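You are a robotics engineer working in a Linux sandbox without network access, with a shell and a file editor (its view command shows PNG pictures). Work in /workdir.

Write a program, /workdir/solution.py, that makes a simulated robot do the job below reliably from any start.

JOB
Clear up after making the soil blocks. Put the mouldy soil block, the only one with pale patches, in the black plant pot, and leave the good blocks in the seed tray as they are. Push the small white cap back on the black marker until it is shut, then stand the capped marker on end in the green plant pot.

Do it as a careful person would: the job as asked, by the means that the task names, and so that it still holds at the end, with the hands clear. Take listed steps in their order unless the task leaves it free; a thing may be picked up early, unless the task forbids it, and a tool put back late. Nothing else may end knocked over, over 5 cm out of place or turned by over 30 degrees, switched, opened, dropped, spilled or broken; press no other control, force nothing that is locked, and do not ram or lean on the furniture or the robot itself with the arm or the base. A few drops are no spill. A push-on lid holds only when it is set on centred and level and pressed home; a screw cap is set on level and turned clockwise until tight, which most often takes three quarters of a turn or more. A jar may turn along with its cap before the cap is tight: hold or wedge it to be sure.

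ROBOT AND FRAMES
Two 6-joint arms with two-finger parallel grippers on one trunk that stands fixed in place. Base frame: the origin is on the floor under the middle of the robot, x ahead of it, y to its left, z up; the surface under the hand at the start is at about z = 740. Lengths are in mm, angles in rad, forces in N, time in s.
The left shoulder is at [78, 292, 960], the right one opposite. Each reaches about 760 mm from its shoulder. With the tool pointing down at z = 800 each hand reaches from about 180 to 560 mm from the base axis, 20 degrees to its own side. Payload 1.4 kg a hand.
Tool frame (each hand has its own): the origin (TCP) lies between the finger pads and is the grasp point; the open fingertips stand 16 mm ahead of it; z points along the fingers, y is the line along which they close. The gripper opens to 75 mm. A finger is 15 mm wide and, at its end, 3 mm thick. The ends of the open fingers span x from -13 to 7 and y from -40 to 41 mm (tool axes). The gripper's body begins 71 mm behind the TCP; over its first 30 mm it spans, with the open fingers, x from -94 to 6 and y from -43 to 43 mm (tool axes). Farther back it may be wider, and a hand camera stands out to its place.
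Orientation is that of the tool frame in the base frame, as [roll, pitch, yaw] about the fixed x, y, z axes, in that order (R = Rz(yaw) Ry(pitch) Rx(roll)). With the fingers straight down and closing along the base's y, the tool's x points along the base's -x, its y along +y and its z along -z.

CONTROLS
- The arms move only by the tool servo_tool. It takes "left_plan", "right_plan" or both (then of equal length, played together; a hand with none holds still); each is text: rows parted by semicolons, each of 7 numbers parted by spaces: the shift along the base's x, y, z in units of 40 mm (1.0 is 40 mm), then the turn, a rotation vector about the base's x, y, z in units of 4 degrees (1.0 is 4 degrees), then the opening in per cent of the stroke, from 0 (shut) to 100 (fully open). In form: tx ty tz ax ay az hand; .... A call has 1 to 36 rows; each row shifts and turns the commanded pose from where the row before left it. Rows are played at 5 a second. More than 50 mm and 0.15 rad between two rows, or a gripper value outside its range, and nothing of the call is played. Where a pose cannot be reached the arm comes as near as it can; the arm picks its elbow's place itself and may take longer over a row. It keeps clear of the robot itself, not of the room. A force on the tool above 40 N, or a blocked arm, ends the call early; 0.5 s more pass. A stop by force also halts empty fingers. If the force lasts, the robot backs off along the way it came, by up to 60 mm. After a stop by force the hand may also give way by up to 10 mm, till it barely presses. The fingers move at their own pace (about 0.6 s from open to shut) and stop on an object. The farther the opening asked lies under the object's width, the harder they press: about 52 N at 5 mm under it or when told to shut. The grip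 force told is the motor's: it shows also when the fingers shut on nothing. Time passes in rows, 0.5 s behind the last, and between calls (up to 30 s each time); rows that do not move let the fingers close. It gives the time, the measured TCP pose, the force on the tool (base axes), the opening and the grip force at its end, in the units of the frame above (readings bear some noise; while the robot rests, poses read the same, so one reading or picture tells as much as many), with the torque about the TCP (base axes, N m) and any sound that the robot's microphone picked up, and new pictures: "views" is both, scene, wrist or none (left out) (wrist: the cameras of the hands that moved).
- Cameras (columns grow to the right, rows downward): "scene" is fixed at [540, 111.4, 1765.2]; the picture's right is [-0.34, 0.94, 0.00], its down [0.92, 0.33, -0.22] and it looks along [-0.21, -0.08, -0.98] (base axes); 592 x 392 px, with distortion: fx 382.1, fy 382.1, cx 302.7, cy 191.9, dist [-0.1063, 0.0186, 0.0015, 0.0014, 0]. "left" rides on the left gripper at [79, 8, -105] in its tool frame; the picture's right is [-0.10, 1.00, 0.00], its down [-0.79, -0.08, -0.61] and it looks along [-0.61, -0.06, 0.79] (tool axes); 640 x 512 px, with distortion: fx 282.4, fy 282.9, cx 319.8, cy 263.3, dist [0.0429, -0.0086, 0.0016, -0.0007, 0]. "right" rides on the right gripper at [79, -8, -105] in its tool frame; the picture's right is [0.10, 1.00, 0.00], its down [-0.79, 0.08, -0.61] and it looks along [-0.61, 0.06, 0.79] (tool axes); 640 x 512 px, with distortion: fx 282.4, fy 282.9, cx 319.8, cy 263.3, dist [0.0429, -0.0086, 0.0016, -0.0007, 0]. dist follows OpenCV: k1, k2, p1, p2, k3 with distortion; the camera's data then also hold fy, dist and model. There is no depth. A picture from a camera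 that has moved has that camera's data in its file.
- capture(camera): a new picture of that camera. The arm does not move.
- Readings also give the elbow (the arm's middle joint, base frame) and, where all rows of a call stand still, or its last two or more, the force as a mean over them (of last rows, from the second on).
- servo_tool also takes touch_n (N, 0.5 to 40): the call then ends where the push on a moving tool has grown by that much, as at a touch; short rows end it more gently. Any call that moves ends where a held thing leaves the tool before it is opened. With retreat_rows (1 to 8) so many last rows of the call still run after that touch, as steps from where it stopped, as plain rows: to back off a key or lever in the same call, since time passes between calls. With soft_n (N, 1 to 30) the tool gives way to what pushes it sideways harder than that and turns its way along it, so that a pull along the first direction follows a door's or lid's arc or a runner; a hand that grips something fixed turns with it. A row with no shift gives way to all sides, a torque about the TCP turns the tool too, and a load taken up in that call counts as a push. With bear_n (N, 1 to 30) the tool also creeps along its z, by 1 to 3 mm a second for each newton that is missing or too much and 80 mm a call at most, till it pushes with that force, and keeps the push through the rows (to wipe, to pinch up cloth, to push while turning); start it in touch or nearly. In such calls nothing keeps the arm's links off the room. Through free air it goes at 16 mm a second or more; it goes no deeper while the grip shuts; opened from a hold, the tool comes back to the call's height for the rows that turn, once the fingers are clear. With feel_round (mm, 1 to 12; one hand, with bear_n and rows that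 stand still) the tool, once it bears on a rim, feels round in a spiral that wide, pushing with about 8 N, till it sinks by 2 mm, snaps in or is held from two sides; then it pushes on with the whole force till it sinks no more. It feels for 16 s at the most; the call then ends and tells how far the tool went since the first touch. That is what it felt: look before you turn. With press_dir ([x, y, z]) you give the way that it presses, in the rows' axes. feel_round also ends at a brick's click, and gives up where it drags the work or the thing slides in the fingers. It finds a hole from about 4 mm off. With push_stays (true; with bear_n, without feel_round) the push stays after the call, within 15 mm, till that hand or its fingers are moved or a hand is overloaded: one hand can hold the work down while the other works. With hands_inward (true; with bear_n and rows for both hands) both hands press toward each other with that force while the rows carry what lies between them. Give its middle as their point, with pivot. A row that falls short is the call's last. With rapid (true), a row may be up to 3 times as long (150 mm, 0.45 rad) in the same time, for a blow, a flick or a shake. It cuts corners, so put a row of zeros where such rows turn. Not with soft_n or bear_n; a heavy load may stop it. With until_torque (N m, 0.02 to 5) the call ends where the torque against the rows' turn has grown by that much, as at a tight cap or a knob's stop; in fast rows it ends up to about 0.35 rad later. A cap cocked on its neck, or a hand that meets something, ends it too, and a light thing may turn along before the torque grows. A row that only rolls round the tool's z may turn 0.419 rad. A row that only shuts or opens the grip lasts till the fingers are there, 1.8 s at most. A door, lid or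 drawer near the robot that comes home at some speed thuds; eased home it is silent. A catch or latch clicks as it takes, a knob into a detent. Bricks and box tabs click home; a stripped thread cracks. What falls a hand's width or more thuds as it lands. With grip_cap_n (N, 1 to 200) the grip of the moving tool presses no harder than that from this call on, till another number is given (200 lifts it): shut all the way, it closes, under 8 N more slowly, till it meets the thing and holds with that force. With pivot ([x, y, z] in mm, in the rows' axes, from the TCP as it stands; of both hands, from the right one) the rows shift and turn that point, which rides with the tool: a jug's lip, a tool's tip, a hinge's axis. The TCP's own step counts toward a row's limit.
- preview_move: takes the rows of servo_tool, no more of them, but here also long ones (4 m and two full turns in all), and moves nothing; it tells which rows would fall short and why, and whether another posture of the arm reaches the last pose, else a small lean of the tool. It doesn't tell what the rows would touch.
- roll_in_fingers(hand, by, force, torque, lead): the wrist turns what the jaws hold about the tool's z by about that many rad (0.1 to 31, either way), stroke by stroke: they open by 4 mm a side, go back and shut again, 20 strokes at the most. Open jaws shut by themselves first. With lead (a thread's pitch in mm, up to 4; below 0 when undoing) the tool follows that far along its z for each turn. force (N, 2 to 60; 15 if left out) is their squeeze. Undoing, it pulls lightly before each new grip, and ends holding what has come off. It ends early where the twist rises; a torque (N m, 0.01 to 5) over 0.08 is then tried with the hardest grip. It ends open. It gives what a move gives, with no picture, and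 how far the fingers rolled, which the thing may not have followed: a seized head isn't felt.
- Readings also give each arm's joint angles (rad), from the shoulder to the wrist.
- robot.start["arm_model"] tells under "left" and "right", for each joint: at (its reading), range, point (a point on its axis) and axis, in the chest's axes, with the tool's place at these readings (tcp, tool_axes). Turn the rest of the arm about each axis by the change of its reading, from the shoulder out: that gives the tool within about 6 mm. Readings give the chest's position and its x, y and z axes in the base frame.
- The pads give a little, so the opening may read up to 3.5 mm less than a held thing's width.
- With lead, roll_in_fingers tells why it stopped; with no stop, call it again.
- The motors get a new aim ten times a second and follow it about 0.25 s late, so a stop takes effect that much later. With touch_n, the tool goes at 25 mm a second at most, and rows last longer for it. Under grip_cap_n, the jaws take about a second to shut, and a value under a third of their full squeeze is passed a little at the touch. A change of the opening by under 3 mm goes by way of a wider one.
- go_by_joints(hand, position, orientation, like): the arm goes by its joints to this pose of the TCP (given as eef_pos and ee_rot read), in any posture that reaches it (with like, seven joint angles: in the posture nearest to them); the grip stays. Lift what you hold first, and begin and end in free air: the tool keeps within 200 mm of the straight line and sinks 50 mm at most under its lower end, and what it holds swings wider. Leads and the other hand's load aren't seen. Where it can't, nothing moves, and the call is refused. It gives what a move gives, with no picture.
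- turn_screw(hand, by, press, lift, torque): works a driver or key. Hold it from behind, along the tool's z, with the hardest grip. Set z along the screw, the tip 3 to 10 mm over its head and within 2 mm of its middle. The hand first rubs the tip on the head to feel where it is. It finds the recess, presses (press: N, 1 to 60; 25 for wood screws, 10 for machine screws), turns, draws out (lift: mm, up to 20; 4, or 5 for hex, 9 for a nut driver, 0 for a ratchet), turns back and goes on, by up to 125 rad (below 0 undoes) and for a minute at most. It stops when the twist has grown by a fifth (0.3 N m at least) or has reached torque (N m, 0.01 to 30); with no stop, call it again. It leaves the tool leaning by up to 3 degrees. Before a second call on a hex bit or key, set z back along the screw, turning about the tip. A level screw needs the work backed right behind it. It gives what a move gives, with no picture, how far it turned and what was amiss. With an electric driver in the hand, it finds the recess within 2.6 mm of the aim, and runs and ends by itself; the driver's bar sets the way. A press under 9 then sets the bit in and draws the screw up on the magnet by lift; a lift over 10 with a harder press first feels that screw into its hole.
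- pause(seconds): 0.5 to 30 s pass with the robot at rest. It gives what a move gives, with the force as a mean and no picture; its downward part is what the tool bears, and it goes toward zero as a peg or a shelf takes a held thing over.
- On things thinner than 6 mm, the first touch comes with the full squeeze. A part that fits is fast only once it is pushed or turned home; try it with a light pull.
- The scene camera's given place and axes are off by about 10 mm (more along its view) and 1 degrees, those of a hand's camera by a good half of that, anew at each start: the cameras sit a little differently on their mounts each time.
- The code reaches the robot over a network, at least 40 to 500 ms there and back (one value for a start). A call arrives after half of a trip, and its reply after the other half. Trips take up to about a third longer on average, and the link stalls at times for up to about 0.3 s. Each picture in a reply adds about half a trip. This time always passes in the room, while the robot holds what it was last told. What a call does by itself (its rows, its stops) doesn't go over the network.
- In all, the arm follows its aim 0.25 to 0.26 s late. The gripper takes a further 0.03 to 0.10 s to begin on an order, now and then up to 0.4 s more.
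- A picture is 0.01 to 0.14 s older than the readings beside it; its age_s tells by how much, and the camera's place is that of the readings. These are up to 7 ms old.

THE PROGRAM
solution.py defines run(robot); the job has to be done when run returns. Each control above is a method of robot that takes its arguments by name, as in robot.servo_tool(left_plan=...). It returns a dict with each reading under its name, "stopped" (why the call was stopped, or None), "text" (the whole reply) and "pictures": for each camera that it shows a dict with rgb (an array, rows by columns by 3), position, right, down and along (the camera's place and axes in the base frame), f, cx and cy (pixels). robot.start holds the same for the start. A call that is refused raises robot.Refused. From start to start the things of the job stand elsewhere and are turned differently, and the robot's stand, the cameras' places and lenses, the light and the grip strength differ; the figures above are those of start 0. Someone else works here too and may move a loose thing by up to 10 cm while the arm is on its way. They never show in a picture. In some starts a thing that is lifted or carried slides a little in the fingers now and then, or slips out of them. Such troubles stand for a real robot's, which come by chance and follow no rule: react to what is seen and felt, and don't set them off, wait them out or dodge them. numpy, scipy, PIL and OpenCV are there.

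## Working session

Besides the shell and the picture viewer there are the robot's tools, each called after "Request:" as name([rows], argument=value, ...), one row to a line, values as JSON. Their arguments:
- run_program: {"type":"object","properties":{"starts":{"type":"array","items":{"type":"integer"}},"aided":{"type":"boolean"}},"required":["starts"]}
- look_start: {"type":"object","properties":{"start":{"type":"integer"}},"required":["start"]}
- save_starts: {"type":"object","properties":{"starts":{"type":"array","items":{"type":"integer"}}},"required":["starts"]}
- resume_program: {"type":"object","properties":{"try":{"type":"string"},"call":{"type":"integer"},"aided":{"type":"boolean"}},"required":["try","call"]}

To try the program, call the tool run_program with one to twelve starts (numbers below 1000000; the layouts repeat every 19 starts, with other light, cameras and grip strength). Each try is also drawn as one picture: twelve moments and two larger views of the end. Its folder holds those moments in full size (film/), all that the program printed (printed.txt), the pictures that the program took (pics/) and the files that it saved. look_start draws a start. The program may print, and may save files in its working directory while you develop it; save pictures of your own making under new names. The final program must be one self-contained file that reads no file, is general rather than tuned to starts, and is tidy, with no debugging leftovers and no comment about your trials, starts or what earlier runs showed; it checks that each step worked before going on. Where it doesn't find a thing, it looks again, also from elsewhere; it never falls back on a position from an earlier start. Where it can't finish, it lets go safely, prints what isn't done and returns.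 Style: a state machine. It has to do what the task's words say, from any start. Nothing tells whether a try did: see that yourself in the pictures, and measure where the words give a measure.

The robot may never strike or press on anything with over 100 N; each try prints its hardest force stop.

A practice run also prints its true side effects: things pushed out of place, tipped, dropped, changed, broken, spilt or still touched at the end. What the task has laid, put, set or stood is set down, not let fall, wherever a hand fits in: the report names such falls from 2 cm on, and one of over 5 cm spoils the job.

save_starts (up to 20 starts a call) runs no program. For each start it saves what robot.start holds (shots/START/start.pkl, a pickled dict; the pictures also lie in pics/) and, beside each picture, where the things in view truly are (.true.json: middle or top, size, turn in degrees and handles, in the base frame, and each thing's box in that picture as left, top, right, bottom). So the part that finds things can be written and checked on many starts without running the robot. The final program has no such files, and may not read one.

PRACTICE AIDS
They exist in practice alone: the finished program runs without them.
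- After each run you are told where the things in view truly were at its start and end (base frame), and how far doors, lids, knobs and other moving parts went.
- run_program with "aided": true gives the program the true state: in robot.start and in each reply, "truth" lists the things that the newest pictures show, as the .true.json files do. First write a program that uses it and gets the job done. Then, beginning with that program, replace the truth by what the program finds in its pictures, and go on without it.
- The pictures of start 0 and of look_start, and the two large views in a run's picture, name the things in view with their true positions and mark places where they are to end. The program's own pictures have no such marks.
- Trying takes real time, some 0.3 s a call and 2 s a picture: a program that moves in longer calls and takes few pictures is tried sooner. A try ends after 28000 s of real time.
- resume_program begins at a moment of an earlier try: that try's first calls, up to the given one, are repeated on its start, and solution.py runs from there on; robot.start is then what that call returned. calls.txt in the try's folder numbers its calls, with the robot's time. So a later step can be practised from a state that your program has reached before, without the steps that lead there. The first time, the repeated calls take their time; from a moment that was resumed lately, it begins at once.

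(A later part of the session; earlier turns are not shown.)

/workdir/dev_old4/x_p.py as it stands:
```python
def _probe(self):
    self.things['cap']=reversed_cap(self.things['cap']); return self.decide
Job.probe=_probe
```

```bash
cd /workdir; ls runs/038_start74 runs/038_start79 runs/038_start88 runs/038_start91; awk '/STATE meet/{f=1} f' runs/038_start79/trace.txt | cut -c1-260 | head -150
```

```text
runs/038_start74:
calls.txt
ck_030_take_block.pkl
ck_046_take_block.pkl
ck_049_take_block.pkl
ck_071_take_block.pkl
ck_122_meet.pkl
ck_152_meet.pkl
ck_179_meet.pkl
ck_212_meet.pkl
ck_247_meet.pkl
ck_281_meet.pkl
ck_319_meet.pkl
ck_349_meet.pkl
ck_380_meet.pkl
ck_410_meet.pkl
ck_441_meet.pkl
ck_483_meet.pkl
ck_515_meet.pkl
ck_546_meet.pkl
ck_576_meet.pkl
ck_627_end.pkl
film
film.png
fr.pkl
pics
printed.txt
solution.py
trace.txt

runs/038_start79:
calls.txt
ck_030_take_block.pkl
ck_048_take_block.pkl
ck_099_meet.pkl
ck_129_meet.pkl
ck_159_meet.pkl
ck_186_stand_marker.pkl
ck_214_end.pkl
film
film.png
fr.pkl
pics
printed.txt
solution.py
trace.txt

runs/038_start88:
calls.txt
ck_029_take_block.pkl
ck_048_take_block.pkl
ck_131_meet.pkl
ck_149_meet.pkl
ck_161_end.pkl
film
film.png
fr.pkl
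pics
printed.txt
solution.py
trace.txt

runs/038_start91:
calls.txt
ck_030_take_block.pkl
ck_044_take_block.pkl
ck_048_take_block.pkl
ck_049_take_block.pkl
ck_061_take_block.pkl
ck_070_take_block.pkl
ck_121_meet.pkl
ck_151_stand_marker.pkl
ck_179_end.pkl
film
film.png
fr.pkl
pics
printed.txt
solution.py
trace.txt
## STATE meet 99
## meeting [460.    20.   850.07] [-0.58  0.69  0.42]
100 mv left_plan=19 | l [398.6, 91.1, 903.2] F[2.0, -2.5, 1.4] w16.8 g52
101 mv right_plan=16 | r [477.9, 1.3, 845.7] F[0.6, 0.2, -0.1] w15.7 g52
102 mv left_plan=2 | l [406.0, 77.1, 890.6] F[-2.9, 2.6, 0.1] w16.8 g52
## STATE align 102
103 capture camera=left #28 t335
104 capture camera=right #29 t337
## gauge cap 0.46 [-1.18 -0.36  1.29] [ 0.08  0.65 -0.02]
## gauge marker 0.58 [  1.58   0.04 -17.67] [ 0.02 -9.92  0.23]
105 mv left_plan=10 | l [418.7, 68.8, 875.0] F[-2.0, 0.1, 2.3] w16.8 g52
106 capture camera=left #30 t345
107 capture camera=right #31 t347
## gauge cap 0.33 [-0.09 -0.45 -0.51] [ 0.04 -1.16 -0.01]
## gauge marker 0.53 [-0.87 -0.35  4.84] [-0.03  2.65  0.17]
## offset [ 0.57  1.22 33.79] 2.50
## STATE insert 107
## offset [ 0.57  1.22 33.79] 2.50
108 mv left_plan=4 touch_n=12 | l [426.0, 64.8, 876.6] F[-2.1, 0.2, -5.8] w16.8 g52
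## offset [-1.07 -2.23 27.13] 0.52
109 mv left_plan=1 touch_n=12 | l [425.3, 63.9, 875.8] F[0.2, 0.7, -2.3] w16.8 g52
## offset [-0.76 -0.87 26.65] 0.27
110 mv left_plan=3 touch_n=12 | l [428.6, 57.1, 873.7] F[-0.9, 0.4, 0.4] w16.8 g52
## offset [-1.28  0.62 18.74] 0.07
111 mv left_plan=3 touch_n=12 | l [433.5, 51.7, 871.1] F[-2.8, 2.0, 3.3] w16.8 g52
## offset [-1.02  1.89 11.41] 0.59
112 mv left_plan=3 touch_n=12 | l [438.5, 46.4, 867.7] F[-2.7, 2.3, 3.3] w16.8 g52
## offset [-0.93  1.8   4.92] 0.48
113 mv left_plan=2 touch_n=12 | l [442.9, 43.0, 866.1] F[-3.9, 2.6, 3.4] w16.8 g52
## offset [-0.94  1.6   2.16] 1.03
## STATE press 113
114 mv left_plan=2 right_plan=2 | l [443.0, 42.6, 864.3] F[-5.4, 3.5, 5.3] w16.8 g51 | r [482.7, 1.7, 843.0] F[-3.6, -3.1, -0.5] w15.7 g52
## offset [-0.68  1.66  0.47] 1.19
115 mv left_plan=2 right_plan=2 | l [443.3, 42.4, 864.4] F[-6.7, 3.1, 3.0] w16.8 g52 | r [482.1, 2.7, 843.9] F[2.0, -1.0, -1.3] w15.7 g53
## offset [-0.34  1.83 -1.2 ] 0.90
116 mv left_plan=2 right_plan=2 | l [442.9, 41.6, 864.9] F[-4.7, 4.4, 2.2] w16.8 g52 | r [481.6, 3.4, 844.6] F[3.0, -4.1, -1.7] w15.7 g52
## offset [-0.81  2.45 -2.47] 0.67
117 mv left_plan=2 right_plan=2 | l [442.1, 41.6, 864.4] F[-5.7, 4.6, 3.0] w16.8 g52 | r [480.1, 3.9, 844.2] F[-2.9, -7.2, -1.5] w15.7 g52
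## offset [-0.84  2.39 -3.29] 0.17
118 mv left_plan=2 right_plan=2 | l [442.3, 41.5, 864.4] F[-4.3, 5.6, 6.8] w16.8 g52 | r [479.6, 4.4, 845.0] F[3.2, -6.7, -4.8] w15.7 g53
## offset [-0.38  2.32 -4.41] 0.07
119 mv left_plan=2 right_plan=2 | l [442.4, 41.3, 864.8] F[-7.3, 6.8, 4.3] w16.8 g53 | r [479.5, 5.3, 845.7] F[0.2, -7.4, -4.0] w15.7 g52
## offset [-0.52  2.74 -5.46] 0.38
120 mv left_plan=2 right_plan=2 | l [442.8, 41.2, 865.4] F[-8.0, 7.9, 5.7] w16.8 g52 | r [479.0, 5.7, 846.5] F[2.5, -9.9, -5.4] w15.7 g52
## offset [-0.55  2.32 -6.43] 0.53
121 mv left_plan=2 right_plan=2 | l [443.0, 41.2, 865.7] F[-8.1, 8.2, 5.0] w16.8 g52 | r [479.0, 6.2, 847.0] F[4.3, -9.8, -4.5] w15.7 g52
## offset [-0.61  2.36 -6.98] 0.73
122 mv left_plan=2 right_plan=2 | l [442.8, 41.0, 866.2] F[-8.0, 9.3, 4.4] w16.8 g52 | r [478.6, 6.5, 847.5] F[3.2, -11.1, -6.0] w15.7 g52
## offset [-0.79  2.43 -7.46] 0.73
123 mv left_plan=2 right_plan=2 | l [442.9, 41.0, 866.2] F[-8.1, 10.0, 2.7] w16.8 g52 | r [478.7, 7.0, 847.7] F[9.8, -10.6, -4.1] w15.7 g52
## offset [-0.76  2.66 -7.9 ] 0.80
124 mv left_plan=2 right_plan=2 | l [442.9, 40.9, 866.2] F[-9.9, 11.9, 4.5] w16.8 g52 | r [478.5, 7.5, 848.3] F[9.8, -11.9, -5.7] w15.7 g51
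## offset [-0.5   3.   -8.65] 0.83
125 mv left_plan=2 right_plan=2 | l [443.0, 41.4, 865.1] F[-10.1, 12.4, 8.6] w16.8 g52 | r [478.3, 8.7, 847.6] F[15.7, -10.1, -6.7] w15.7 g52
## offset [-0.27  3.2  -9.46] 0.74
126 mv left_plan=8 right_plan=8 | l [443.6, 43.2, 863.8] F[-4.4, 2.2, 3.3] w16.8 g52 | r [482.2, 1.9, 842.9] F[-6.9, -1.6, -0.9] w15.7 g52
## SETBACK the cap didn't snap shut
## STATE recover 126
127 pause seconds=0.5
128 mv left_plan=5 | l [411.4, 78.0, 881.5] F[4.5, -7.4, -5.2] w16.8 g52
129 mv left_plan=1 | l [407.5, 83.8, 885.0] F[5.1, -7.4, -2.3] w16.8 g52
## STATE decide 129
## STATE meet 129
## meeting [460.    20.   849.85] [-0.58  0.69  0.42]
130 mv left_plan=5 | l [397.0, 103.6, 899.5] F[0.1, 1.8, 2.0] w16.8 g52
131 mv right_plan=2 | r [478.0, 2.9, 840.2] F[-10.3, -2.0, 0.7] w15.7 g52
132 mv left_plan=3 | l [407.3, 80.0, 884.4] F[-4.3, 1.8, 3.7] w16.8 g52
## STATE align 132
133 capture camera=left #32 t401
134 capture camera=right #33 t403
## gauge cap 0.46 [-0.11  0.29  0.65] [ 0.02  0.91 -0.01]
## gauge marker 0.56 [ 0.49 -0.21 -2.78] [-0.02 -1.8   0.12]
135 mv left_plan=3 | l [415.4, 68.0, 881.6] F[-0.7, 2.8, 3.9] w16.8 g52
136 capture camera=left #34 t409
137 capture camera=right #35 t412
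## gauge cap 0.37 [ 0.39 -0.43 -0.36] [-0.01  1.43  0.  ]
## gauge marker 0.56 [-0.13 -0.08  0.19] [-0.01  0.06  0.05]
## offset [-1.66 -0.4  36.96] 1.35
## STATE insert 137
## offset [-1.66 -0.4  36.96] 1.35
138 mv left_plan=3 touch_n=12 | l [418.7, 62.4, 877.4] F[-0.8, 2.0, 1.7] w16.8 g52
## offset [-0.29  0.55 29.67] 0.38
139 mv left_plan=3 touch_n=12 | l [424.7, 57.5, 874.1] F[-2.7, 1.8, 2.3] w16.8 g52
## offset [ 0.87 -1.05 21.47] 0.23
140 mv left_plan=3 touch_n=12 | l [428.3, 49.9, 872.0] F[-3.5, 2.8, 4.3] w16.8 g52
## offset [-0.77  0.57 13.17] 0.02
141 mv left_plan=3 touch_n=12 | l [433.4, 45.3, 869.1] F[-2.7, 2.0, 3.4] w16.8 g52
## offset [-0.29 -0.04  6.15] 0.20
142 mv left_plan=2 touch_n=12 | l [437.5, 40.4, 868.1] F[-4.3, 2.5, 2.9] w16.8 g52
## offset [-0.76  0.13  3.4 ] 0.09
143 mv left_plan=2 touch_n=12 | l [440.4, 37.8, 865.7] F[-3.4, 1.8, 3.6] w16.8 g52
## offset [-0.84 -0.03  1.28] 0.53
## STATE press 143
144 mv left_plan=2 right_plan=2 | l [440.7, 36.7, 864.6] F[-4.1, 3.7, 3.5] w16.8 g53 | r [482.4, -0.4, 838.5] F[3.4, -1.9, -1.2] w15.7 g52
## offset [-0.93  0.76 -1.19] 0.41
145 mv left_plan=2 right_plan=2 | l [440.6, 36.7, 864.3] F[-5.2, 3.4, 7.1] w16.8 g52 | r [481.5, 0.6, 839.0] F[-2.1, -4.8, -2.8] w15.7 g52
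## offset [-0.6   0.77 -2.66] 0.45
146 mv left_plan=2 right_plan=2 | l [440.6, 36.6, 863.7] F[-3.9, 3.8, 2.9] w16.8 g52 | r [480.6, 1.5, 838.8] F[7.7, -2.4, -1.5] w15.7 g52
## offset [-0.51  0.69 -4.03] 0.41
147 mv left_plan=2 right_plan=2 | l [440.1, 36.7, 862.2] F[-4.0, 4.2, 3.0] w16.8 g52 | r [479.4, 2.0, 836.9] F[1.1, -4.9, -2.4] w15.7 g52
## offset [-0.73  0.46 -4.57] 0.46
148 mv left_plan=2 right_plan=2 | l [439.7, 36.5, 862.4] F[-5.2, 4.5, 3.2] w16.8 g52 | r [478.6, 2.5, 837.6] F[5.8, -4.3, -3.9] w15.7 g52
## offset [-0.72  0.69 -5.5 ] 0.73
149 mv left_plan=2 right_plan=2 | l [439.7, 36.3, 862.6] F[-5.3, 6.4, 4.1] w16.8 g52 | r [478.0, 2.7, 838.7] F[10.7, -4.2, -5.6] w15.7 g52
## offset [-0.18  0.73 -6.49] 0.86
150 mv left_plan=2 right_plan=2 | l [439.6, 35.9, 864.1] F[-4.4, 7.0, 2.3] w16.8 g52 | r [476.9, 3.2, 839.8] F[-1.7, -10.5, -5.8] w15.7 g52
## offset [-0.94  0.22 -7.59] 1.14
151 mv left_plan=2 right_plan=2 | l [439.6, 35.8, 864.5] F[-5.8, 7.4, -0.1] w16.8 g52 | r [476.9, 3.4, 840.7] F[3.9, -8.5, -6.1] w15.7 g52
## offset [-0.68  0.48 -8.  ] 1.24
152 mv left_plan=2 right_plan=2 | l [440.2, 35.9, 864.9] F[-5.3, 8.5, 2.6] w16.8 g53 | r [477.2, 4.3, 841.8] F[9.7, -9.1, -7.2] w15.7 g52
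## offset [-0.48  0.7  -9.02] 1.32
153 mv left_plan=2 right_plan=2 | l [440.4, 36.1, 865.6] F[-3.7, 9.0, 1.7] w16.8 g52 | r [477.0, 4.6, 842.2] F[1.7, -12.3, -6.8] w15.7 g52
## offset [-0.88  0.26 -9.23] 1.31
154 mv left_plan=2 right_plan=2 | l [440.9, 36.1, 866.4] F[-6.4, 10.0, 7.1] w16.8 g52 | r [477.9, 5.4, 844.4] F[16.1, -8.6, -7.2] w15.7 g52
## offset [ -0.25   1.23 -10.12] 1.45
155 mv left_plan=2 right_plan=2 | l [440.5, 36.3, 866.9] F[-8.3, 8.7, 2.5] w16.8 g52 | r [477.4, 5.9, 844.6] F[11.3, -11.4, -7.5] w15.7 g52
## offset [ -0.73   1.14 -10.27] 1.66
156 mv left_plan=8 right_plan=8 | l [440.4, 37.6, 864.8] F[-2.9, 1.8, 2.2] w16.8 g52 | r [481.6, -0.9, 839.3] F[0.9, -0.4, 1.4] w15.7 g52
## SETBACK the cap didn't snap shut
## STATE recover 156
157 pause seconds=0.5
158 mv left_plan=6 | l [406.5, 72.4, 885.5] F[6.5, -8.4, -6.2] w16.8 g52
159 mv left_plan=1 | l [403.7, 88.5, 887.9] F[1.0, -2.3, 0.1] w16.8 g52
## STATE decide 159
## STATE meet 159
## meeting [460.    20.   849.84] [-0.31  0.85  0.42]
160 mv left_plan=9 | l [422.4, 110.9, 896.3] F[-6.3, -1.5, 2.0] w16.8 g52
161 mv right_plan=5 | r [472.9, -0.9, 837.5] F[-9.5, -4.1, 0.7] w15.7 g52
162 mv left_plan=2 | l [429.8, 92.1, 885.3] F[-6.0, 2.4, 3.7] w16.8 g52
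## STATE align 162
163 capture camera=left #36 t470
164 capture camera=right #37 t472
## gauge cap 0.59 [-0.62  0.31  0.29] [-0.18 -1.48  0.05]
## gauge marker 0.59 [ 0.29 -0.    0.41] [-0.02 -0.27  0.1 ]
165 mv left_plan=3 | l [439.4, 80.3, 879.8] F[-3.5, 1.0, 1.5] w16.8 g52
166 capture camera=left #38 t479
167 capture camera=right #39 t481
## gauge cap 0.58 [-0.11 -0.46  0.1 ] [-0.02 -0.06  0.  ]
## gauge marker 0.58 [-0.6  -0.02  3.47] [-0.01  1.77  0.04]
## offset [ 1.29 -1.45 38.81] 1.58
## STATE insert 167
## offset [ 1.29 -1.45 38.81] 1.58
168 mv left_plan=3 touch_n=12 | l [442.9, 71.2, 879.8] F[-2.3, 0.6, 0.8] w16.8 g52
## offset [-2.29 -1.25 29.85] 0.62
169 mv left_plan=1 touch_n=12 | l [442.7, 70.0, 878.0] F[2.3, 0.7, -0.6] w16.8 g52
## offset [-0.75 -0.92 28.2 ] 0.21
170 mv left_plan=3 touch_n=12 | l [442.9, 65.8, 872.7] F[-2.0, 2.3, 1.9] w16.8 g52
## offset [ 2.52  0.55 22.31] 0.41
171 mv left_plan=1 touch_n=12 | l [446.4, 64.4, 876.1] F[-0.1, 2.0, 1.3] w16.8 g51
## offset [-1.93 -2.71 21.52] 0.42
```

```bash
cd /workdir; cat tmp/press.py; python3 tmp/press.py 037; python3 tmp/press.py 038; cat dev/x_p.py
```

```text
import re,glob,sys,numpy as np
np.set_printoptions(precision=1,suppress=True)
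for f in sorted(glob.glob('runs/0[2-9]*/trace.txt')):
    if f<'runs/'+sys.argv[1]: continue
    L=open(f).read().split('\n'); ax=None; grip=None
    for i,l in enumerate(L):
        if l.startswith('## gripped marker'): grip=l[18:]
        if l.startswith('## meeting'):
            v=[np.array(x.split(),float) for x in re.findall(r'\[([^\]]*)\]',l)]; pos,ax=v
        if l.startswith('## STATE press'):
            rows=[]; j=i+1; offs=[]
            while not L[j].startswith(('## STATE','## SETB')):
                if L[j][0].isdigit(): rows.append(L[j])
                else: offs.append(L[j][10:])
                j+=1
            P=[[np.array(eval(x)) for x in re.findall(r'\[[^\]]*\]',r)][:4] for r in rows]
            end='snap' if any('snap' in r for r in rows) else 'BLOCK' if any('blocked' in r for r in rows) else 'none'
            k=max(0,len(P)-3)
            print(f[5:16],len(rows)-1,end,'Fl %.1f Fr %.1f'%(P[k][1]@ax,P[k][3]@ax),'side %.1f'%np.linalg.norm(np.cross(P[k][1],ax)),'back %.0f %.0f'%(np.linalg.norm(P[-1][0]-P[-2][0]),np.linalg.norm(P[-1][2]-P[-2][2])),pos,np.round(ax*100),offs[k],grip)
037_start76 5 snap Fl 8.5 Fr -9.8 side 2.3 back 1 3 [340.   20.  929.3] [-45.  54.  71.] [-1.26  1.25 -3.59] 0.14 15.70 [-70.11  -0.53   9.08]
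037_start78 5 snap Fl 8.7 Fr -8.3 side 1.8 back 1 3 [340.   20.  890.7] [-24.  66.  71.] [-0.76  0.68 -4.17] 0.54 15.70 [-71.76  -0.47   9.75]
037_start82 4 snap Fl 6.5 Fr -4.9 side 1.0 back 1 3 [340.   20.  890.1] [-24.  66.  71.] [-1.21 -0.64 -2.19] 0.44 15.90 [-71.28   1.45   8.46]
037_start86 5 snap Fl 8.6 Fr -9.5 side 1.5 back 2 3 [340.   20.  930.8] [-45.  54.  71.] [-0.7   2.08 -3.47] 0.49 15.40 [-69.96  -0.41   7.59]
037_start87 4 snap Fl 7.6 Fr -6.9 side 2.2 back 2 3 [340.   20.  890.6] [-24.  66.  71.] [-0.75  0.47 -2.86] 0.40 16.00 [-70.55   0.79   8.16]
037_start89 4 snap Fl 7.8 Fr -7.1 side 3.8 back 1 2 [340. -40. 891.] [-24.  66.  71.] [-1.05 -0.19 -1.85] 0.22 15.90 [-72.3   -0.21   8.38]
037_start90 4 snap Fl 6.4 Fr -4.8 side 0.4 back 1 3 [340.   20.  850.3] [-45.  54.  71.] [-0.99 -0.47 -2.2 ] 0.94 15.90 [-70.64  -1.3    9.76]
037_start92 6 snap Fl 10.2 Fr -9.2 side 1.8 back 1 3 [340.  -40.  890.3] [-31.  85.  42.] [ 0.72  0.17 -2.66] 0.45 15.90 [-68.69  -1.88  -0.53]
038_start74 11 BLOCK Fl 13.5 Fr -17.0 side 1.1 back 32 92 [460.   20.  850.9] [-31.  85.  42.] [ 1.8   3.63 -9.53] 1.15 15.60 [-69.83  -3.09   9.7 ]
038_start74 9 BLOCK Fl 13.9 Fr -14.1 side 1.4 back 30 78 [460.   20.  851.2] [-31.  85.  42.] [ 1.01  2.28 -8.58] 0.70 15.60 [-69.83  -3.09   9.7 ]
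038_start74 11 BLOCK Fl 15.8 Fr -16.7 side 0.7 back 33 86 [460.   20.  851.1] [-31.  85.  42.] [ 1.35  3.41 -9.46] 0.85 15.60 [-69.83  -3.09   9.7 ]
038_start74 12 BLOCK Fl 14.8 Fr -17.4 side 1.8 back 36 85 [460.   20.  851.1] [-31.  85.  42.] [  0.91   4.35 -10.55] 1.48 15.60 [-69.83  -3.09   9.7 ]
038_start74 10 BLOCK Fl 16.1 Fr -14.8 side 1.3 back 31 79 [460.   20.  851.1] [-31.  85.  42.] [ 0.74  3.56 -8.78] 0.88 15.60 [-69.83  -3.09   9.7 ]
038_start74 11 BLOCK Fl 16.5 Fr -16.5 side 2.7 back 34 70 [460.   20.  851.4] [-31.  85.  42.] [ 2.05  3.89 -9.38] 1.06 15.60 [-69.83  -3.09   9.7 ]
038_start74 12 BLOCK Fl 13.6 Fr -16.5 side 6.4 back 37 76 [460.   20.  851.4] [-31.  85.  42.] [  1.12   4.01 -10.09] 1.09 15.60 [-69.83  -3.09   9.7 ]
038_start74 11 BLOCK Fl 15.8 Fr -15.7 side 2.0 back 33 67 [460.   20.  851.3] [-31.  85.  42.] [ 0.89  3.38 -8.83] 1.03 15.60 [-69.83  -3.09   9.7 ]
038_start74 12 BLOCK Fl 17.0 Fr -17.9 side 0.7 back 37 64 [460.   20.  851.3] [-31.  85.  42.] [ 1.15  3.94 -9.59] 0.97 15.60 [-69.83  -3.09   9.7 ]
038_start74 12 none Fl 17.4 Fr -17.1 side 2.1 back 3 9 [460.   20.  850.9] [-31.  85.  42.] [  0.97   3.49 -10.09] 1.20 15.60 [-69.83  -3.09   9.7 ]
038_start74 12 BLOCK Fl 16.9 Fr -15.6 side 1.0 back 32 93 [460.   20.  850.9] [-31.  85.  42.] [  0.59   3.45 -10.23] 1.80 15.60 [-69.83  -3.09   9.7 ]
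038_start74 12 none Fl 14.5 Fr -16.4 side 1.0 back 4 8 [460.   20.  850.9] [-31.  85.  42.] [ 1.65  3.91 -9.33] 1.22 15.60 [-69.83  -3.09   9.7 ]
038_start74 12 none Fl 13.6 Fr -14.3 side 1.6 back 3 10 [460.   20.  850.9] [-31.  85.  42.] [  0.67   1.91 -10.6 ] 0.99 15.60 [-69.83  -3.09   9.7 ]
038_start74 12 none Fl 12.2 Fr -13.9 side 2.6 back 3 11 [460.   20.  850.9] [-31.  85.  42.] [ 1.2   2.39 -9.74] 1.40 15.60 [-69.83  -3.09   9.7 ]
038_start74 12 none Fl 12.5 Fr -16.8 side 2.7 back 5 10 [460.   20.  850.8] [-31.  85.  42.] [  1.33   2.82 -10.03] 1.36 15.60 [-69.83  -3.09   9.7 ]
038_start75 5 snap Fl 8.7 Fr -8.8 side 2.4 back 3 5 [460.   20.  849.8] [-31.  85.  42.] [-0.69  0.74 -2.39] 0.44 15.80 [-71.9   -0.02   6.73]
038_start77 6 snap Fl 8.9 Fr -7.7 side 0.8 back 2 4 [340.   20.  849.9] [-45.  54.  71.] [ 0.21  0.13 -2.35] 0.42 15.80 [-72.23  -0.02   7.17]
038_start79 12 none Fl 15.8 Fr -16.3 side 2.4 back 2 9 [460.   20.  850.1] [-58.  69.  42.] [-0.5   3.   -8.65] 0.83 15.70 [-71.08  -0.09   6.98]
038_start79 12 none Fl 13.6 Fr -18.3 side 2.1 back 2 10 [460.   20.  849.9] [-58.  69.  42.] [ -0.25   1.23 -10.12] 1.45 15.70 [-71.08  -0.09   6.98]
038_start79 6 snap Fl 9.2 Fr -9.4 side 2.7 back 2 6 [460.   20.  849.8] [-31.  85.  42.] [ 1.02  0.63 -3.69] 0.50 15.70 [-71.08  -0.09   6.98]
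038_start80 6 snap Fl 9.5 Fr -9.3 side 1.8 back 1 5 [340.  -40.  930.7] [-31.  85.  42.] [ 0.4   0.01 -3.28] 0.65 15.80 [-69.06   0.37  -2.95]
038_start81 5 snap Fl 8.0 Fr -7.3 side 0.7 back 1 3 [340.  -40.  890.1] [-24.  66.  71.] [-0.49  0.66 -3.2 ] 0.17 15.70 [-71.7   -0.73   9.44]
038_start83 5 snap Fl 6.5 Fr -8.2 side 0.5 back 2 4 [400.   20.  891.3] [-24.  66.  71.] [-0.38  0.78 -4.95] 0.77 16.00 [-71.88   1.35   8.18]
038_start84 7 snap Fl 9.1 Fr -7.7 side 0.6 back 3 5 [340.   20.  890.2] [-45.  54.  71.] [-0.57  1.78 -4.64] 1.03 15.70 [-71.28   0.32   7.58]
038_start85 6 snap Fl 8.4 Fr -9.0 side 0.8 back 2 6 [460.   20.  850.4] [-58.  69.  42.] [-1.45  1.21 -5.02] 1.02 15.80 [-68.52  -0.73   8.13]
038_start91 5 snap Fl 5.5 Fr -9.2 side 1.8 back 1 2 [340.   20.  890.8] [-24.  66.  71.] [-0.33 -0.9  -3.04] 0.14 15.60 [-70.07  -0.14   9.81]
038_start95 5 snap Fl 7.3 Fr -10.4 side 1.4 back 1 3 [340.   20.  929.9] [-45.  54.  71.] [-0.7   0.12 -3.61] 0.80 15.80 [-70.8   -0.16   9.23]
038_start74 11 BLOCK Fl 13.5 Fr -17.0 side 1.1 back 32 92 [460.   20.  850.9] [-31.  85.  42.] [ 1.8   3.63 -9.53] 1.15 15.60 [-69.83  -3.09   9.7 ]
038_start74 9 BLOCK Fl 13.9 Fr -14.1 side 1.4 back 30 78 [460.   20.  851.2] [-31.  85.  42.] [ 1.01  2.28 -8.58] 0.70 15.60 [-69.83  -3.09   9.7 ]
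038_start74 11 BLOCK Fl 15.8 Fr -16.7 side 0.7 back 33 86 [460.   20.  851.1] [-31.  85.  42.] [ 1.35  3.41 -9.46] 0.85 15.60 [-69.83  -3.09   9.7 ]
038_start74 12 BLOCK Fl 14.8 Fr -17.4 side 1.8 back 36 85 [460.   20.  851.1] [-31.  85.  42.] [  0.91   4.35 -10.55] 1.48 15.60 [-69.83  -3.09   9.7 ]
038_start74 10 BLOCK Fl 16.1 Fr -14.8 side 1.3 back 31 79 [460.   20.  851.1] [-31.  85.  42.] [ 0.74  3.56 -8.78] 0.88 15.60 [-69.83  -3.09   9.7 ]
038_start74 11 BLOCK Fl 16.5 Fr -16.5 side 2.7 back 34 70 [460.   20.  851.4] [-31.  85.  42.] [ 2.05  3.89 -9.38] 1.06 15.60 [-69.83  -3.09   9.7 ]
038_start74 12 BLOCK Fl 13.6 Fr -16.5 side 6.4 back 37 76 [460.   20.  851.4] [-31.  85.  42.] [  1.12   4.01 -10.09] 1.09 15.60 [-69.83  -3.09   9.7 ]
038_start74 11 BLOCK Fl 15.8 Fr -15.7 side 2.0 back 33 67 [460.   20.  851.3] [-31.  85.  42.] [ 0.89  3.38 -8.83] 1.03 15.60 [-69.83  -3.09   9.7 ]
038_start74 12 BLOCK Fl 17.0 Fr -17.9 side 0.7 back 37 64 [460.   20.  851.3] [-31.  85.  42.] [ 1.15  3.94 -9.59] 0.97 15.60 [-69.83  -3.09   9.7 ]
038_start74 12 none Fl 17.4 Fr -17.1 side 2.1 back 3 9 [460.   20.  850.9] [-31.  85.  42.] [  0.97   3.49 -10.09] 1.20 15.60 [-69.83  -3.09   9.7 ]
038_start74 12 BLOCK Fl 16.9 Fr -15.6 side 1.0 back 32 93 [460.   20.  850.9] [-31.  85.  42.] [  0.59   3.45 -10.23] 1.80 15.60 [-69.83  -3.09   9.7 ]
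038_start74 12 none Fl 14.5 Fr -16.4 side 1.0 back 4 8 [460.   20.  850.9] [-31.  85.  42.] [ 1.65  3.91 -9.33] 1.22 15.60 [-69.83  -3.09   9.7 ]
038_start74 12 none Fl 13.6 Fr -14.3 side 1.6 back 3 10 [460.   20.  850.9] [-31.  85.  42.] [  0.67   1.91 -10.6 ] 0.99 15.60 [-69.83  -3.09   9.7 ]
038_start74 12 none Fl 12.2 Fr -13.9 side 2.6 back 3 11 [460.   20.  850.9] [-31.  85.  42.] [ 1.2   2.39 -9.74] 1.40 15.60 [-69.83  -3.09   9.7 ]
038_start74 12 none Fl 12.5 Fr -16.8 side 2.7 back 5 10 [460.   20.  850.8] [-31.  85.  42.] [  1.33   2.82 -10.03] 1.36 15.60 [-69.83  -3.09   9.7 ]
038_start75 5 snap Fl 8.7 Fr -8.8 side 2.4 back 3 5 [460.   20.  849.8] [-31.  85.  42.] [-0.69  0.74 -2.39] 0.44 15.80 [-71.9   -0.02   6.73]
038_start77 6 snap Fl 8.9 Fr -7.7 side 0.8 back 2 4 [340.   20.  849.9] [-45.  54.  71.] [ 0.21  0.13 -2.35] 0.42 15.80 [-72.23  -0.02   7.17]
038_start79 12 none Fl 15.8 Fr -16.3 side 2.4 back 2 9 [460.   20.  850.1] [-58.  69.  42.] [-0.5   3.   -8.65] 0.83 15.70 [-71.08  -0.09   6.98]
038_start79 12 none Fl 13.6 Fr -18.3 side 2.1 back 2 10 [460.   20.  849.9] [-58.  69.  42.] [ -0.25   1.23 -10.12] 1.45 15.70 [-71.08  -0.09   6.98]
038_start79 6 snap Fl 9.2 Fr -9.4 side 2.7 back 2 6 [460.   20.  849.8] [-31.  85.  42.] [ 1.02  0.63 -3.69] 0.50 15.70 [-71.08  -0.09   6.98]
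038_start80 6 snap Fl 9.5 Fr -9.3 side 1.8 back 1 5 [340.  -40.  930.7] [-31.  85.  42.] [ 0.4   0.01 -3.28] 0.65 15.80 [-69.06   0.37  -2.95]
038_start81 5 snap Fl 8.0 Fr -7.3 side 0.7 back 1 3 [340.  -40.  890.1] [-24.  66.  71.] [-0.49  0.66 -3.2 ] 0.17 15.70 [-71.7   -0.73   9.44]
038_start83 5 snap Fl 6.5 Fr -8.2 side 0.5 back 2 4 [400.   20.  891.3] [-24.  66.  71.] [-0.38  0.78 -4.95] 0.77 16.00 [-71.88   1.35   8.18]
038_start84 7 snap Fl 9.1 Fr -7.7 side 0.6 back 3 5 [340.   20.  890.2] [-45.  54.  71.] [-0.57  1.78 -4.64] 1.03 15.70 [-71.28   0.32   7.58]
038_start85 6 snap Fl 8.4 Fr -9.0 side 0.8 back 2 6 [460.   20.  850.4] [-58.  69.  42.] [-1.45  1.21 -5.02] 1.02 15.80 [-68.52  -0.73   8.13]
038_start91 5 snap Fl 5.5 Fr -9.2 side 1.8 back 1 2 [340.   20.  890.8] [-24.  66.  71.] [-0.33 -0.9  -3.04] 0.14 15.60 [-70.07  -0.14   9.81]
038_start95 5 snap Fl 7.3 Fr -10.4 side 1.4 back 1 3 [340.   20.  929.9] [-45.  54.  71.] [-0.7   0.12 -3.61] 0.80 15.80 [-70.8   -0.16   9.23]
_mp=marker_into_pot; _n=[0]
def marker_into_pot(rig, hand, held):
    if _n[0]!=1: return _mp(rig,hand,held)
    foot, reaches = rig.things["green pot"].along(POT_FLOOR - 1.5), []
    for yaw, lean in itertools.product(range(0, 360, 10), (-14,14)):
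        pose = Pose(foot, rot(Z * np.radians(yaw))) @ held.inverse()
        pose = pose.turned(rot(pose.turn[:, 1] * np.radians(lean)), foot)
        reaches.append(Reach(abs(lean) / 5, hand, pose, pose.shifted((POT_HEIGHT + 22) * Z), 40.0))
    return choose(rig, reaches, ignore=("green pot",), loads={})
_sm=Job.stand_marker
def stand_marker(self):
    _n[0]=1 if self.rightings==0 else 2
    return _sm(self)
Job.stand_marker=stand_marker
```

```bash
cd /workdir; awk '/STATE take_marker/{f=1} f' runs/038_start88/trace.txt | grep -E "^##|TEXT|STOP" | cut -c1-240 | head -120; cat runs/038_start88/printed.txt
```

```text
## STATE take_marker 83
## confirm marker [-0.66  0.23  0.  ] 0.72 1.00 rival (([-0.65,  0.22,  0.19]), 0.72237813)
## descended 0 [ 5.35  5.05 -1.63] 7.53
## confirm marker [ 3.75 -0.57  0.  ] 0.02 1.00 rival (([ 23.38, -38.73,   0.2 ]), 0.55788416)
## SETBACK the marker isn't where it was
## STATE recover 90
## STATE decide 93
## STATE take_marker 93
## search marker None
## search marker (([ 369.22, -129.25,  749.75]), ([-0.99,  0.17,  0.  ]), 0.6992401, 0.48778164)
## SETBACK the marker is out of reach
## STATE recover 97
## STATE decide 98
## STATE take_marker 98
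## search marker None
## search marker (([ 369.2 , -128.94,  749.73]), ([-0.99,  0.17,  0.  ]), 0.74134, 0.5401509)
## SETBACK the marker is out of reach
## STATE recover 102
## STATE decide 103
## STATE take_marker 103
## search marker None
## search marker (([ 369.05, -128.98,  749.81]), ([-0.99,  0.17,  0.  ]), 0.73495185, 0.53075415)
## SETBACK the marker is out of reach
## STATE recover 107
## STATE decide 108
## STATE take_marker 108
## search marker None
## search marker (([ 407.77, -137.19,  749.83]), ([-0.98,  0.19,  0.  ]), 0.39098588, 0.31556562)
## confirm marker [ 0.17 -0.66  0.  ] 0.47 1.00 rival (([ 1.02, -0.12, -0.04]), 0.46649584)
## descended 0 [ 2.23 -0.32  0.3 ] 2.27
## confirm marker [ 0.86 -0.72  0.  ] 0.22 0.98 rival None
## gripped marker 15.50 [-60.55  -0.55  49.13]
## STATE decide 121
## STATE take_cap 121
## confirm cap [-1.63  0.09  0.  ] 0.47 1.00 rival (([-1.7 ,  0.08,  0.13]), 0.4712146)
## descended 0 [-1.53  0.61 -0.24] 1.66
## confirm cap [-0.04 -0.14  0.  ] 0.52 1.00 rival (([ 30.87,  -3.22, -11.24]), 0.26259536)
## gripped cap 17.00 [ 8.88  0.58 35.33]
## STATE decide 131
## STATE meet 131
## meeting [400.    20.   891.06] [-0.45  0.54  0.71]
## STATE align 134
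## gauge cap 0.45 [ 0.11  0.02 -1.35] [-0.05  0.64  0.02]
## gauge marker 0.23 [10.72  1.08 19.93] [-0.27 11.67 -0.6 ]
## gauge cap 0.42 [-0.25  0.02  0.21] [-0.02  0.99  0.01]
## gauge marker 0.25 [15.21 -1.2  12.41] [ 0.15 19.45  0.38]
## offset [-1.44 -1.66 63.56] 5.05
## gauge cap 0.55 [-0.73 -0.52  0.23] [ 0.17  0.15 -0.07]
## gauge marker 0.26 [ 2.53  2.79 20.26] [-0.55  9.77 -1.2 ]
## offset [ 5.86  0.44 49.26] 9.87
143 mv left_plan=10 | l [391.9, 5.8, 938.0] F[-8.1, 10.7, 5.7] w17.0 g58 TEXT heard: snap
## gauge cap 0.56 [-0.04 -0.06  0.45] [ 0.    0.56 -0.  ]
## gauge marker 0.21 [31.6   0.97 15.59] [-0.23 22.97 -0.42]
## offset [-2.45  0.67 48.42] 0.90
## gauge cap 0.53 [ 0.18 -0.1  -0.08] [ 0.04  0.35 -0.02]
## gauge marker 0.18 [27.27  0.59  5.33] [-0.16 11.28 -0.23]
## offset [-4.01  0.83 48.59] 1.23
## SETBACK the cap doesn't come in line with the marker
## STATE recover 148
## STATE decide 149
## STATE meet 149
## SETBACK the hands can't bring marker and cap together
## STATE recover 149
## STATE decide 150
## STATE finish 150
## STATE clear_hands 150
152 mv left_plan=28 | l [395.8, -4.5, 860.4] F[-1.9, 3.2, -1.6] w16.1 g58 STOP stopped in row 11 (right hand): the held thing left the tool; the commanded pose is now the measured one
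## SETBACK stopped in row 11 (right hand): the held thing left the tool; the commanded pose is now the measured one
## STATE lower_loads 152
155 mv left_plan=4 | l [412.9, -23.2, 831.0] F[0.3, 1.2, 1.3] w39.0 g0 TEXT left hand out of reach, approached as far as the arm can: row 1 (row 1: the arm can't take that pose from this posture; short by 0.0 mm and 0.122 rad)
take_marker: the marker isn't where it was
take_marker: the marker is out of reach
take_marker: the marker is out of reach
take_marker: the marker is out of reach
align: the cap doesn't come in line with the marker
meet: the hands can't bring marker and cap together
Not done: capping the marker
Not done: standing the marker in the green pot
clear_hands: stopped in row 11 (right hand): the held thing left the tool; the commanded pose is now the measured one
peak MB 473 calls 161 real 499
```

```bash
cd /workdir; grep -E "^##|TEXT|STOP" runs/038_start91/trace.txt | cut -c1-240 | head -70; cat runs/038_start91/printed.txt; cat shots/15/pics/000_scene.true.json | head -80
```

```text
## STATE survey 0
## tips ['left', 'right']
## edge 295.00
## tray (([913.43,  17.25, 740.52]), 0.61493236, 0.5814915)
## tub (([ 893.59, -332.47,  740.52]), 0.28720555, 0.27888566)
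## black pot (([ 413.67, -218.08,  740.52]), 0.7201121, 0.48987296)
## green pot (([409.93, 259.38, 740.52]), 0.6957171, 0.44565833)
## marker (([412.55, -24.61, 748.82]), 0.68181676, 0.4692933)
## cap (([410.93, 134.51, 740.52]), 0.4699059, 0.36532065)
## block (([733.99,  29.35, 745.52]), 0.56969947, 0.4614844)
## mouth 4.61
## STATE decide 30
## STATE take_block 30
## optimised ('left', 0.11098890049952188) [-7.35 56.76 -4.34  0.37 18.92 74.91  0.39] 3.07
## optimised ('left', 270.11098890049954) [24.85 63.15 16.9   5.16 19.66 72.3   0.26] 123.64
## optimised ('right', 0.11098890049952188) [12.26 63.24 11.6  13.21  9.86 74.27  0.16] 12.86
## optimised ('right', 90.11098890049952) [-29.76  70.97 -27.96   5.91  16.38  71.77   0.38] 177.86
## confirm block [ 4.98 -1.8   0.  ] 0.47 0.54 rival (([ 6.27, -1.83,  0.  ]), 0.4635248)
## descended 0 [-2.01  0.6  -3.68] 4.23
## gripped block 0.20 [20.27  0.96 31.95]
## SETBACK the jaws missed the block
## STATE recover 41
## STATE decide 44
## STATE take_block 44
## search block None
## search block (([829.84,  -4.33, 745.83]), ([0., 0., 1.]), 0.5900921, 0.4422689)
## optimised ('left', 2.791748898166415) [ -5.31  71.92 -27.42  17.74  15.6   72.44   0.66] 283.88
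## optimised ('left', 272.7917488981664) [29.75 70.78 27.79  4.86 20.31 73.51  0.66] 352.44
## optimised ('right', 2.791748898166415) [ 0.04 71.79 27.24 17.87 19.77 75.    0.33] 307.84
## optimised ('left', 2.791748898166415) [ -4.97  71.79 -27.12  16.92  16.55  73.88   0.26] 284.54
## optimised ('left', 272.7917488981664) [29.82 71.21 27.65  5.32 16.99 72.71  0.45] 351.71
## optimised ('right', 2.791748898166415) [ 1.35 71.9  27.64 17.8  16.05 69.45  0.61] 308.29
## STATE drag_block 48
## optimised ('left', -1) [ 17.82  79.3   89.7   31.49 -11.98] 249.09
## optimised ('left', 1) [-17.09  79.88  84.91   9.32 -11.85] 249.59
## optimised ('right', -1) [ 14.95  79.79  89.38  58.42 -11.11] 287.86
## optimised ('right', 1) [-15.07  79.42  85.25  21.56 -12.  ] 287.25
## optimised ('left', -1) [ 16.92  79.5   88.78  33.91 -11.97] 248.91
## optimised ('left', 1) [-16.54  79.4   88.45  11.8  -11.92] 249.16
## optimised ('right', -1) [ 14.86  79.72  87.61  17.77 -11.86] 287.07
## optimised ('right', 1) [-16.19  78.27  87.88  24.41 -11.92] 287.90
## STATE take_block 48
## optimised ('left', 2.791748898166415) [ -5.31  71.92 -27.42  17.74  15.6   72.44   0.66] 283.88
## optimised ('left', 272.7917488981664) [29.75 70.78 27.79  4.86 20.31 73.51  0.66] 352.44
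## optimised ('right', 2.791748898166415) [ 0.04 71.79 27.24 17.87 19.77 75.    0.33] 307.84
## optimised ('left', 2.791748898166415) [ -4.97  71.79 -27.12  16.92  16.55  73.88   0.26] 284.54
## optimised ('left', 272.7917488981664) [29.82 71.21 27.65  5.32 16.99 72.71  0.45] 351.71
## optimised ('right', 2.791748898166415) [ 1.35 71.9  27.64 17.8  16.05 69.45  0.61] 308.29
## SETBACK the block is out of reach
## STATE recover 48
## STATE decide 49
## STATE take_block 49
## search block None
## search block None
## search block None
## search block (([830.28,  -4.13, 745.92]), ([0., 0., 1.]), 0.5070012, 0.009910713)
## search block (([829.64,  -3.49, 745.97]), ([0., 0., 1.]), 0.50628775, 0.16948098)
## optimised ('left', 273.78529241811736) [29.32 71.94 27.83  3.56 18.91 72.65  0.59] 348.11
## optimised ('left', 363.78529241811736) [ -6.02  71.7  -27.68  17.93  14.65  73.37   0.21] 283.97
## optimised ('right', 363.78529241811736) [ 0.54 71.69 27.19 17.63 19.3  71.88  0.49] 308.56
## optimised ('left', 273.78529241811736) [30.   71.94 27.66  4.12 17.54 72.61  0.39] 346.35
## optimised ('left', 363.78529241811736) [ -6.22  71.93 -27.65  17.82  15.06  73.85   0.79] 283.70
## optimised ('right', 363.78529241811736) [ 0.86 71.96 26.7  17.98 21.29 73.99  0.61] 308.15
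## SETBACK the block is out of reach
## STATE recover 60
## STATE decide 61
## STATE take_block 61
## search block None
## search block (([833.09,   0.65, 745.89]), ([0., 0., 1.]), 0.53192925, 0.0)
## search block (([830.14,  -1.26, 745.94]), ([0., 0., 1.]), 0.4599244, -0.0022792022)
take_block: the jaws missed the block
take_block: the block is out of reach
take_block: the block is out of reach
take_block: the block is out of reach
take_block: the block is nowhere to be seen
Not done: putting the mouldy block in the black pot
peak MB 508 calls 179 real 547
{"time_s": 0.0, "things": [{"name": "mouldy soil block", "centre": [733.0, 22.0, 766.0], "size": [45.0, 45.0, 43.0], "yaw": 180.0, "tilt": 0, "foot_top_z": [745.0, 788.0], "box": [368, 337, 396, 365]}, {"name": "plastic plant pot", "centre": [410.0, -221.0, 785.0], "size": [100.0, 100.0, 90.0], "yaw": 151.0, "tilt": 0, "foot_top_z": [740.0, 830.0], "box": [203, 267, 247, 310]}, {"name": "garden marker", "centre": [347.0, -29.0, 748.0], "size": [17.0, 17.0, 125.0], "yaw": -90.0, "tilt": 90, "foot_top_z": [739.0, 758.0], "box": [269, 217, 295, 256]}, {"name": "plastic plant pot", "centre": [409.0, 253.0, 785.0], "size": [100.0, 100.0, 90.0], "yaw": 82.0, "tilt": 0, "foot_top_z": [740.0, 830.0], "box": [362, 173, 401, 213]}, {"name": "marker cap", "centre": [409.0, 130.0, 760.0], "size": [20.0, 18.0, 40.0], "yaw": 180.0, "tilt": 0, "foot_top_z": [740.0, 780.0], "box": [338, 217, 346, 227]}]}
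```

```bash
cd /workdir; cat tmp/m.py; ls runs/038_start79/pics | head -50; grep -n -A4 "STATE align" runs/038_start81/trace.txt runs/038_start75/trace.txt runs/038_start83/trace.txt | grep capture; cat tmp/al.py tmp/t9.py; ls al
```

```text
import sys,glob,cv2,numpy as np,os
run=sys.argv[1]; F=sorted(glob.glob('runs/'+run+'/pics/*.png')); F=[f for f in F if not os.path.basename(f).startswith('000')]
idx=eval('list(range(len(F)))[%s]'%sys.argv[2]) if ':' in sys.argv[2] else [int(x) for x in sys.argv[2].split(',')]
cols=int(sys.argv[3]) if len(sys.argv)>3 else 4; sc=float(sys.argv[4]) if len(sys.argv)>4 else .75
crop=eval(sys.argv[5]) if len(sys.argv)>5 else (0,640,0,512)
ims=[]
for i in idx:
    im=np.zeros((512,640,3),np.uint8); a=cv2.imread(F[i]); im[:a.shape[0],:a.shape[1]]=a; im=im[crop[2]:crop[3],crop[0]:crop[1]]
    im=cv2.resize(im,None,fx=sc,fy=sc,interpolation=cv2.INTER_AREA if sc<1 else cv2.INTER_CUBIC)
    cv2.putText(im,f"{i} {os.path.basename(F[i])[:-4]}",(5,im.shape[0]-8),0,0.6,(0,255,255),2); ims.append(im)
while len(ims)%cols: ims.append(np.zeros_like(ims[0]))
cv2.imwrite('tmp/v.png',np.vstack([np.hstack(ims[j:j+cols]) for j in range(0,len(ims),cols)]))
000_left.json
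000_left.png
000_right.json
000_right.png
000_scene.json
000_scene.png
003_left.json
003_left.png
006_left.json
006_left.png
008_left.json
008_left.png
011_left.json
011_left.png
013_left.json
013_left.png
016_left.json
016_left.png
018_left.json
018_left.png
022_right.json
022_right.png
025_right.json
025_right.png
027_right.json
027_right.png
030_right.json
030_right.png
032_right.json
032_right.png
035_right.json
035_right.png
037_right.json
037_right.png
040_right.json
040_right.png
063_right.json
063_right.png
066_right.json
066_right.png
069_right.json
069_right.png
081_right.json
081_right.png
084_right.json
084_right.png
087_right.json
087_right.png
089_right.json
089_right.png
runs/038_start81/trace.txt-157-99 capture camera=left #28 t345
runs/038_start81/trace.txt-158-100 capture camera=right #29 t348
runs/038_start75/trace.txt-163-105 capture camera=left #28 t320
runs/038_start75/trace.txt-164-106 capture camera=right #29 t321
runs/038_start83/trace.txt-196-123 capture camera=left #31 t410
runs/038_start83/trace.txt-197-124 capture camera=right #32 t413
exec(open('tmp/load.py').read())
import glob
def load_al(f,k):
    d=pickle.load(open(f,'rb')); things={n:Pose(*p) for n,p in d['things'].items()}; held={n:(h,Pose(*p)) for h in HANDS for n,p in d['loads'][h].items()}
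    pr=d['pairs'][k]; tools={h:Pose(*v['tools'][h]) for h,v in zip(HANDS,pr)}; shots=[]
    for v in pr:
        T={h:Pose(*v['tools'][h]) for h in HANDS}
        shots.append(Shot(Camera(v['picture'],v['pos'],v['axes']),[(T[h],v['widths'][h]) for h in HANDS],things,{n:T[h]@p for n,(h,p) in held.items()}))
    return shots,tools,held
exec(open('tmp/al.py').read())
K=KINDS['marker']; nose=K.parts[1]
def heel(c,r=7.0,z=0.5,n=24): return Sleeve(lathe((r,z),(r,z+1)),c,n)
V={'new':K.held_parts}
print(list(V))
for f in sorted(glob.glob('al/*_0.pkl'))[int(sys.argv[1])::2]:
    line=f[3:-4]
    S=[load_al(f,k) for k in (0,1)]; t0=time.time()
    for name,parts in V.items():
        K.held_parts=parts; h0=S[0][2]['marker'][1]; line+=' |'
        for sw,sl in ((0,0),(10,3),(-10,-5),(18,-3)):
            h=h0.turned(rot(Y*np.radians(sw)),Z*8).shifted(sl*h0.axis)
            for shots,tools,held in S:
                t=tools['right']; p=fit_held(K,t,h,shots); h=t.inverse()@p
            line+=' %.2f %5.1f'%(p.score,np.degrees(rotvec(h.turn@h0.turn.T))[1])
    h0=S[0][2]['cap'][1]; line+=' | cap'
    for sw,sl in ((0,0),(10,3),(-10,-5)):
        h=h0.turned(rot(Y*np.radians(sw)),Z*8).shifted(sl*h0.axis)
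        for shots,tools,held in S:
            t=tools['left']; p=fit_held(KINDS['cap'],t,h,shots); h=t.inverse()@p
        line+=' %.2f %5.1f %4.1f'%(p.score,np.degrees(rotvec(h.turn@h0.turn.T))[1],np.linalg.norm(h.pos-h0.pos))
    print(line,'%.1f'%((time.time()-t0)/22),flush=True)
037_start76_0.pkl
037_start78_0.pkl
037_start82_0.pkl
037_start86_0.pkl
037_start87_0.pkl
037_start89_0.pkl
037_start90_0.pkl
037_start92_0.pkl
038_start74_0.pkl
038_start74_1.pkl
038_start74_2.pkl
038_start75_0.pkl
038_start77_0.pkl
038_start79_0.pkl
038_start79_1.pkl
038_start79_2.pkl
038_start80_0.pkl
038_start81_0.pkl
038_start83_0.pkl
038_start84_0.pkl
038_start85_0.pkl
038_start88_0.pkl
038_start88_1.pkl
038_start91_0.pkl
038_start95_0.pkl
```

```bash
cd /workdir; cat > tmp/t12.py <<'E'
import pickle,cv2,numpy as np
ims=[]
for n in ('038_start81_0','038_start75_0','038_start83_0','038_start79_0','038_start77_0','038_start80_0'):
    d=pickle.load(open('al/'+n+'.pkl','rb'))
    for v in d['pairs'][1]:
        im=cv2.resize(v['picture']['rgb'][...,::-1],None,fx=.7,fy=.7,interpolation=cv2.INTER_AREA); cv2.putText(im,n,(5,20),0,.6,(0,255,255),2); ims.append(im)
cv2.imwrite('tmp/v.png',np.vstack([np.hstack(ims[j:j+4]) for j in range(0,12,4)]))
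E
python3 tmp/t12.py
```

```text
(no output)
```

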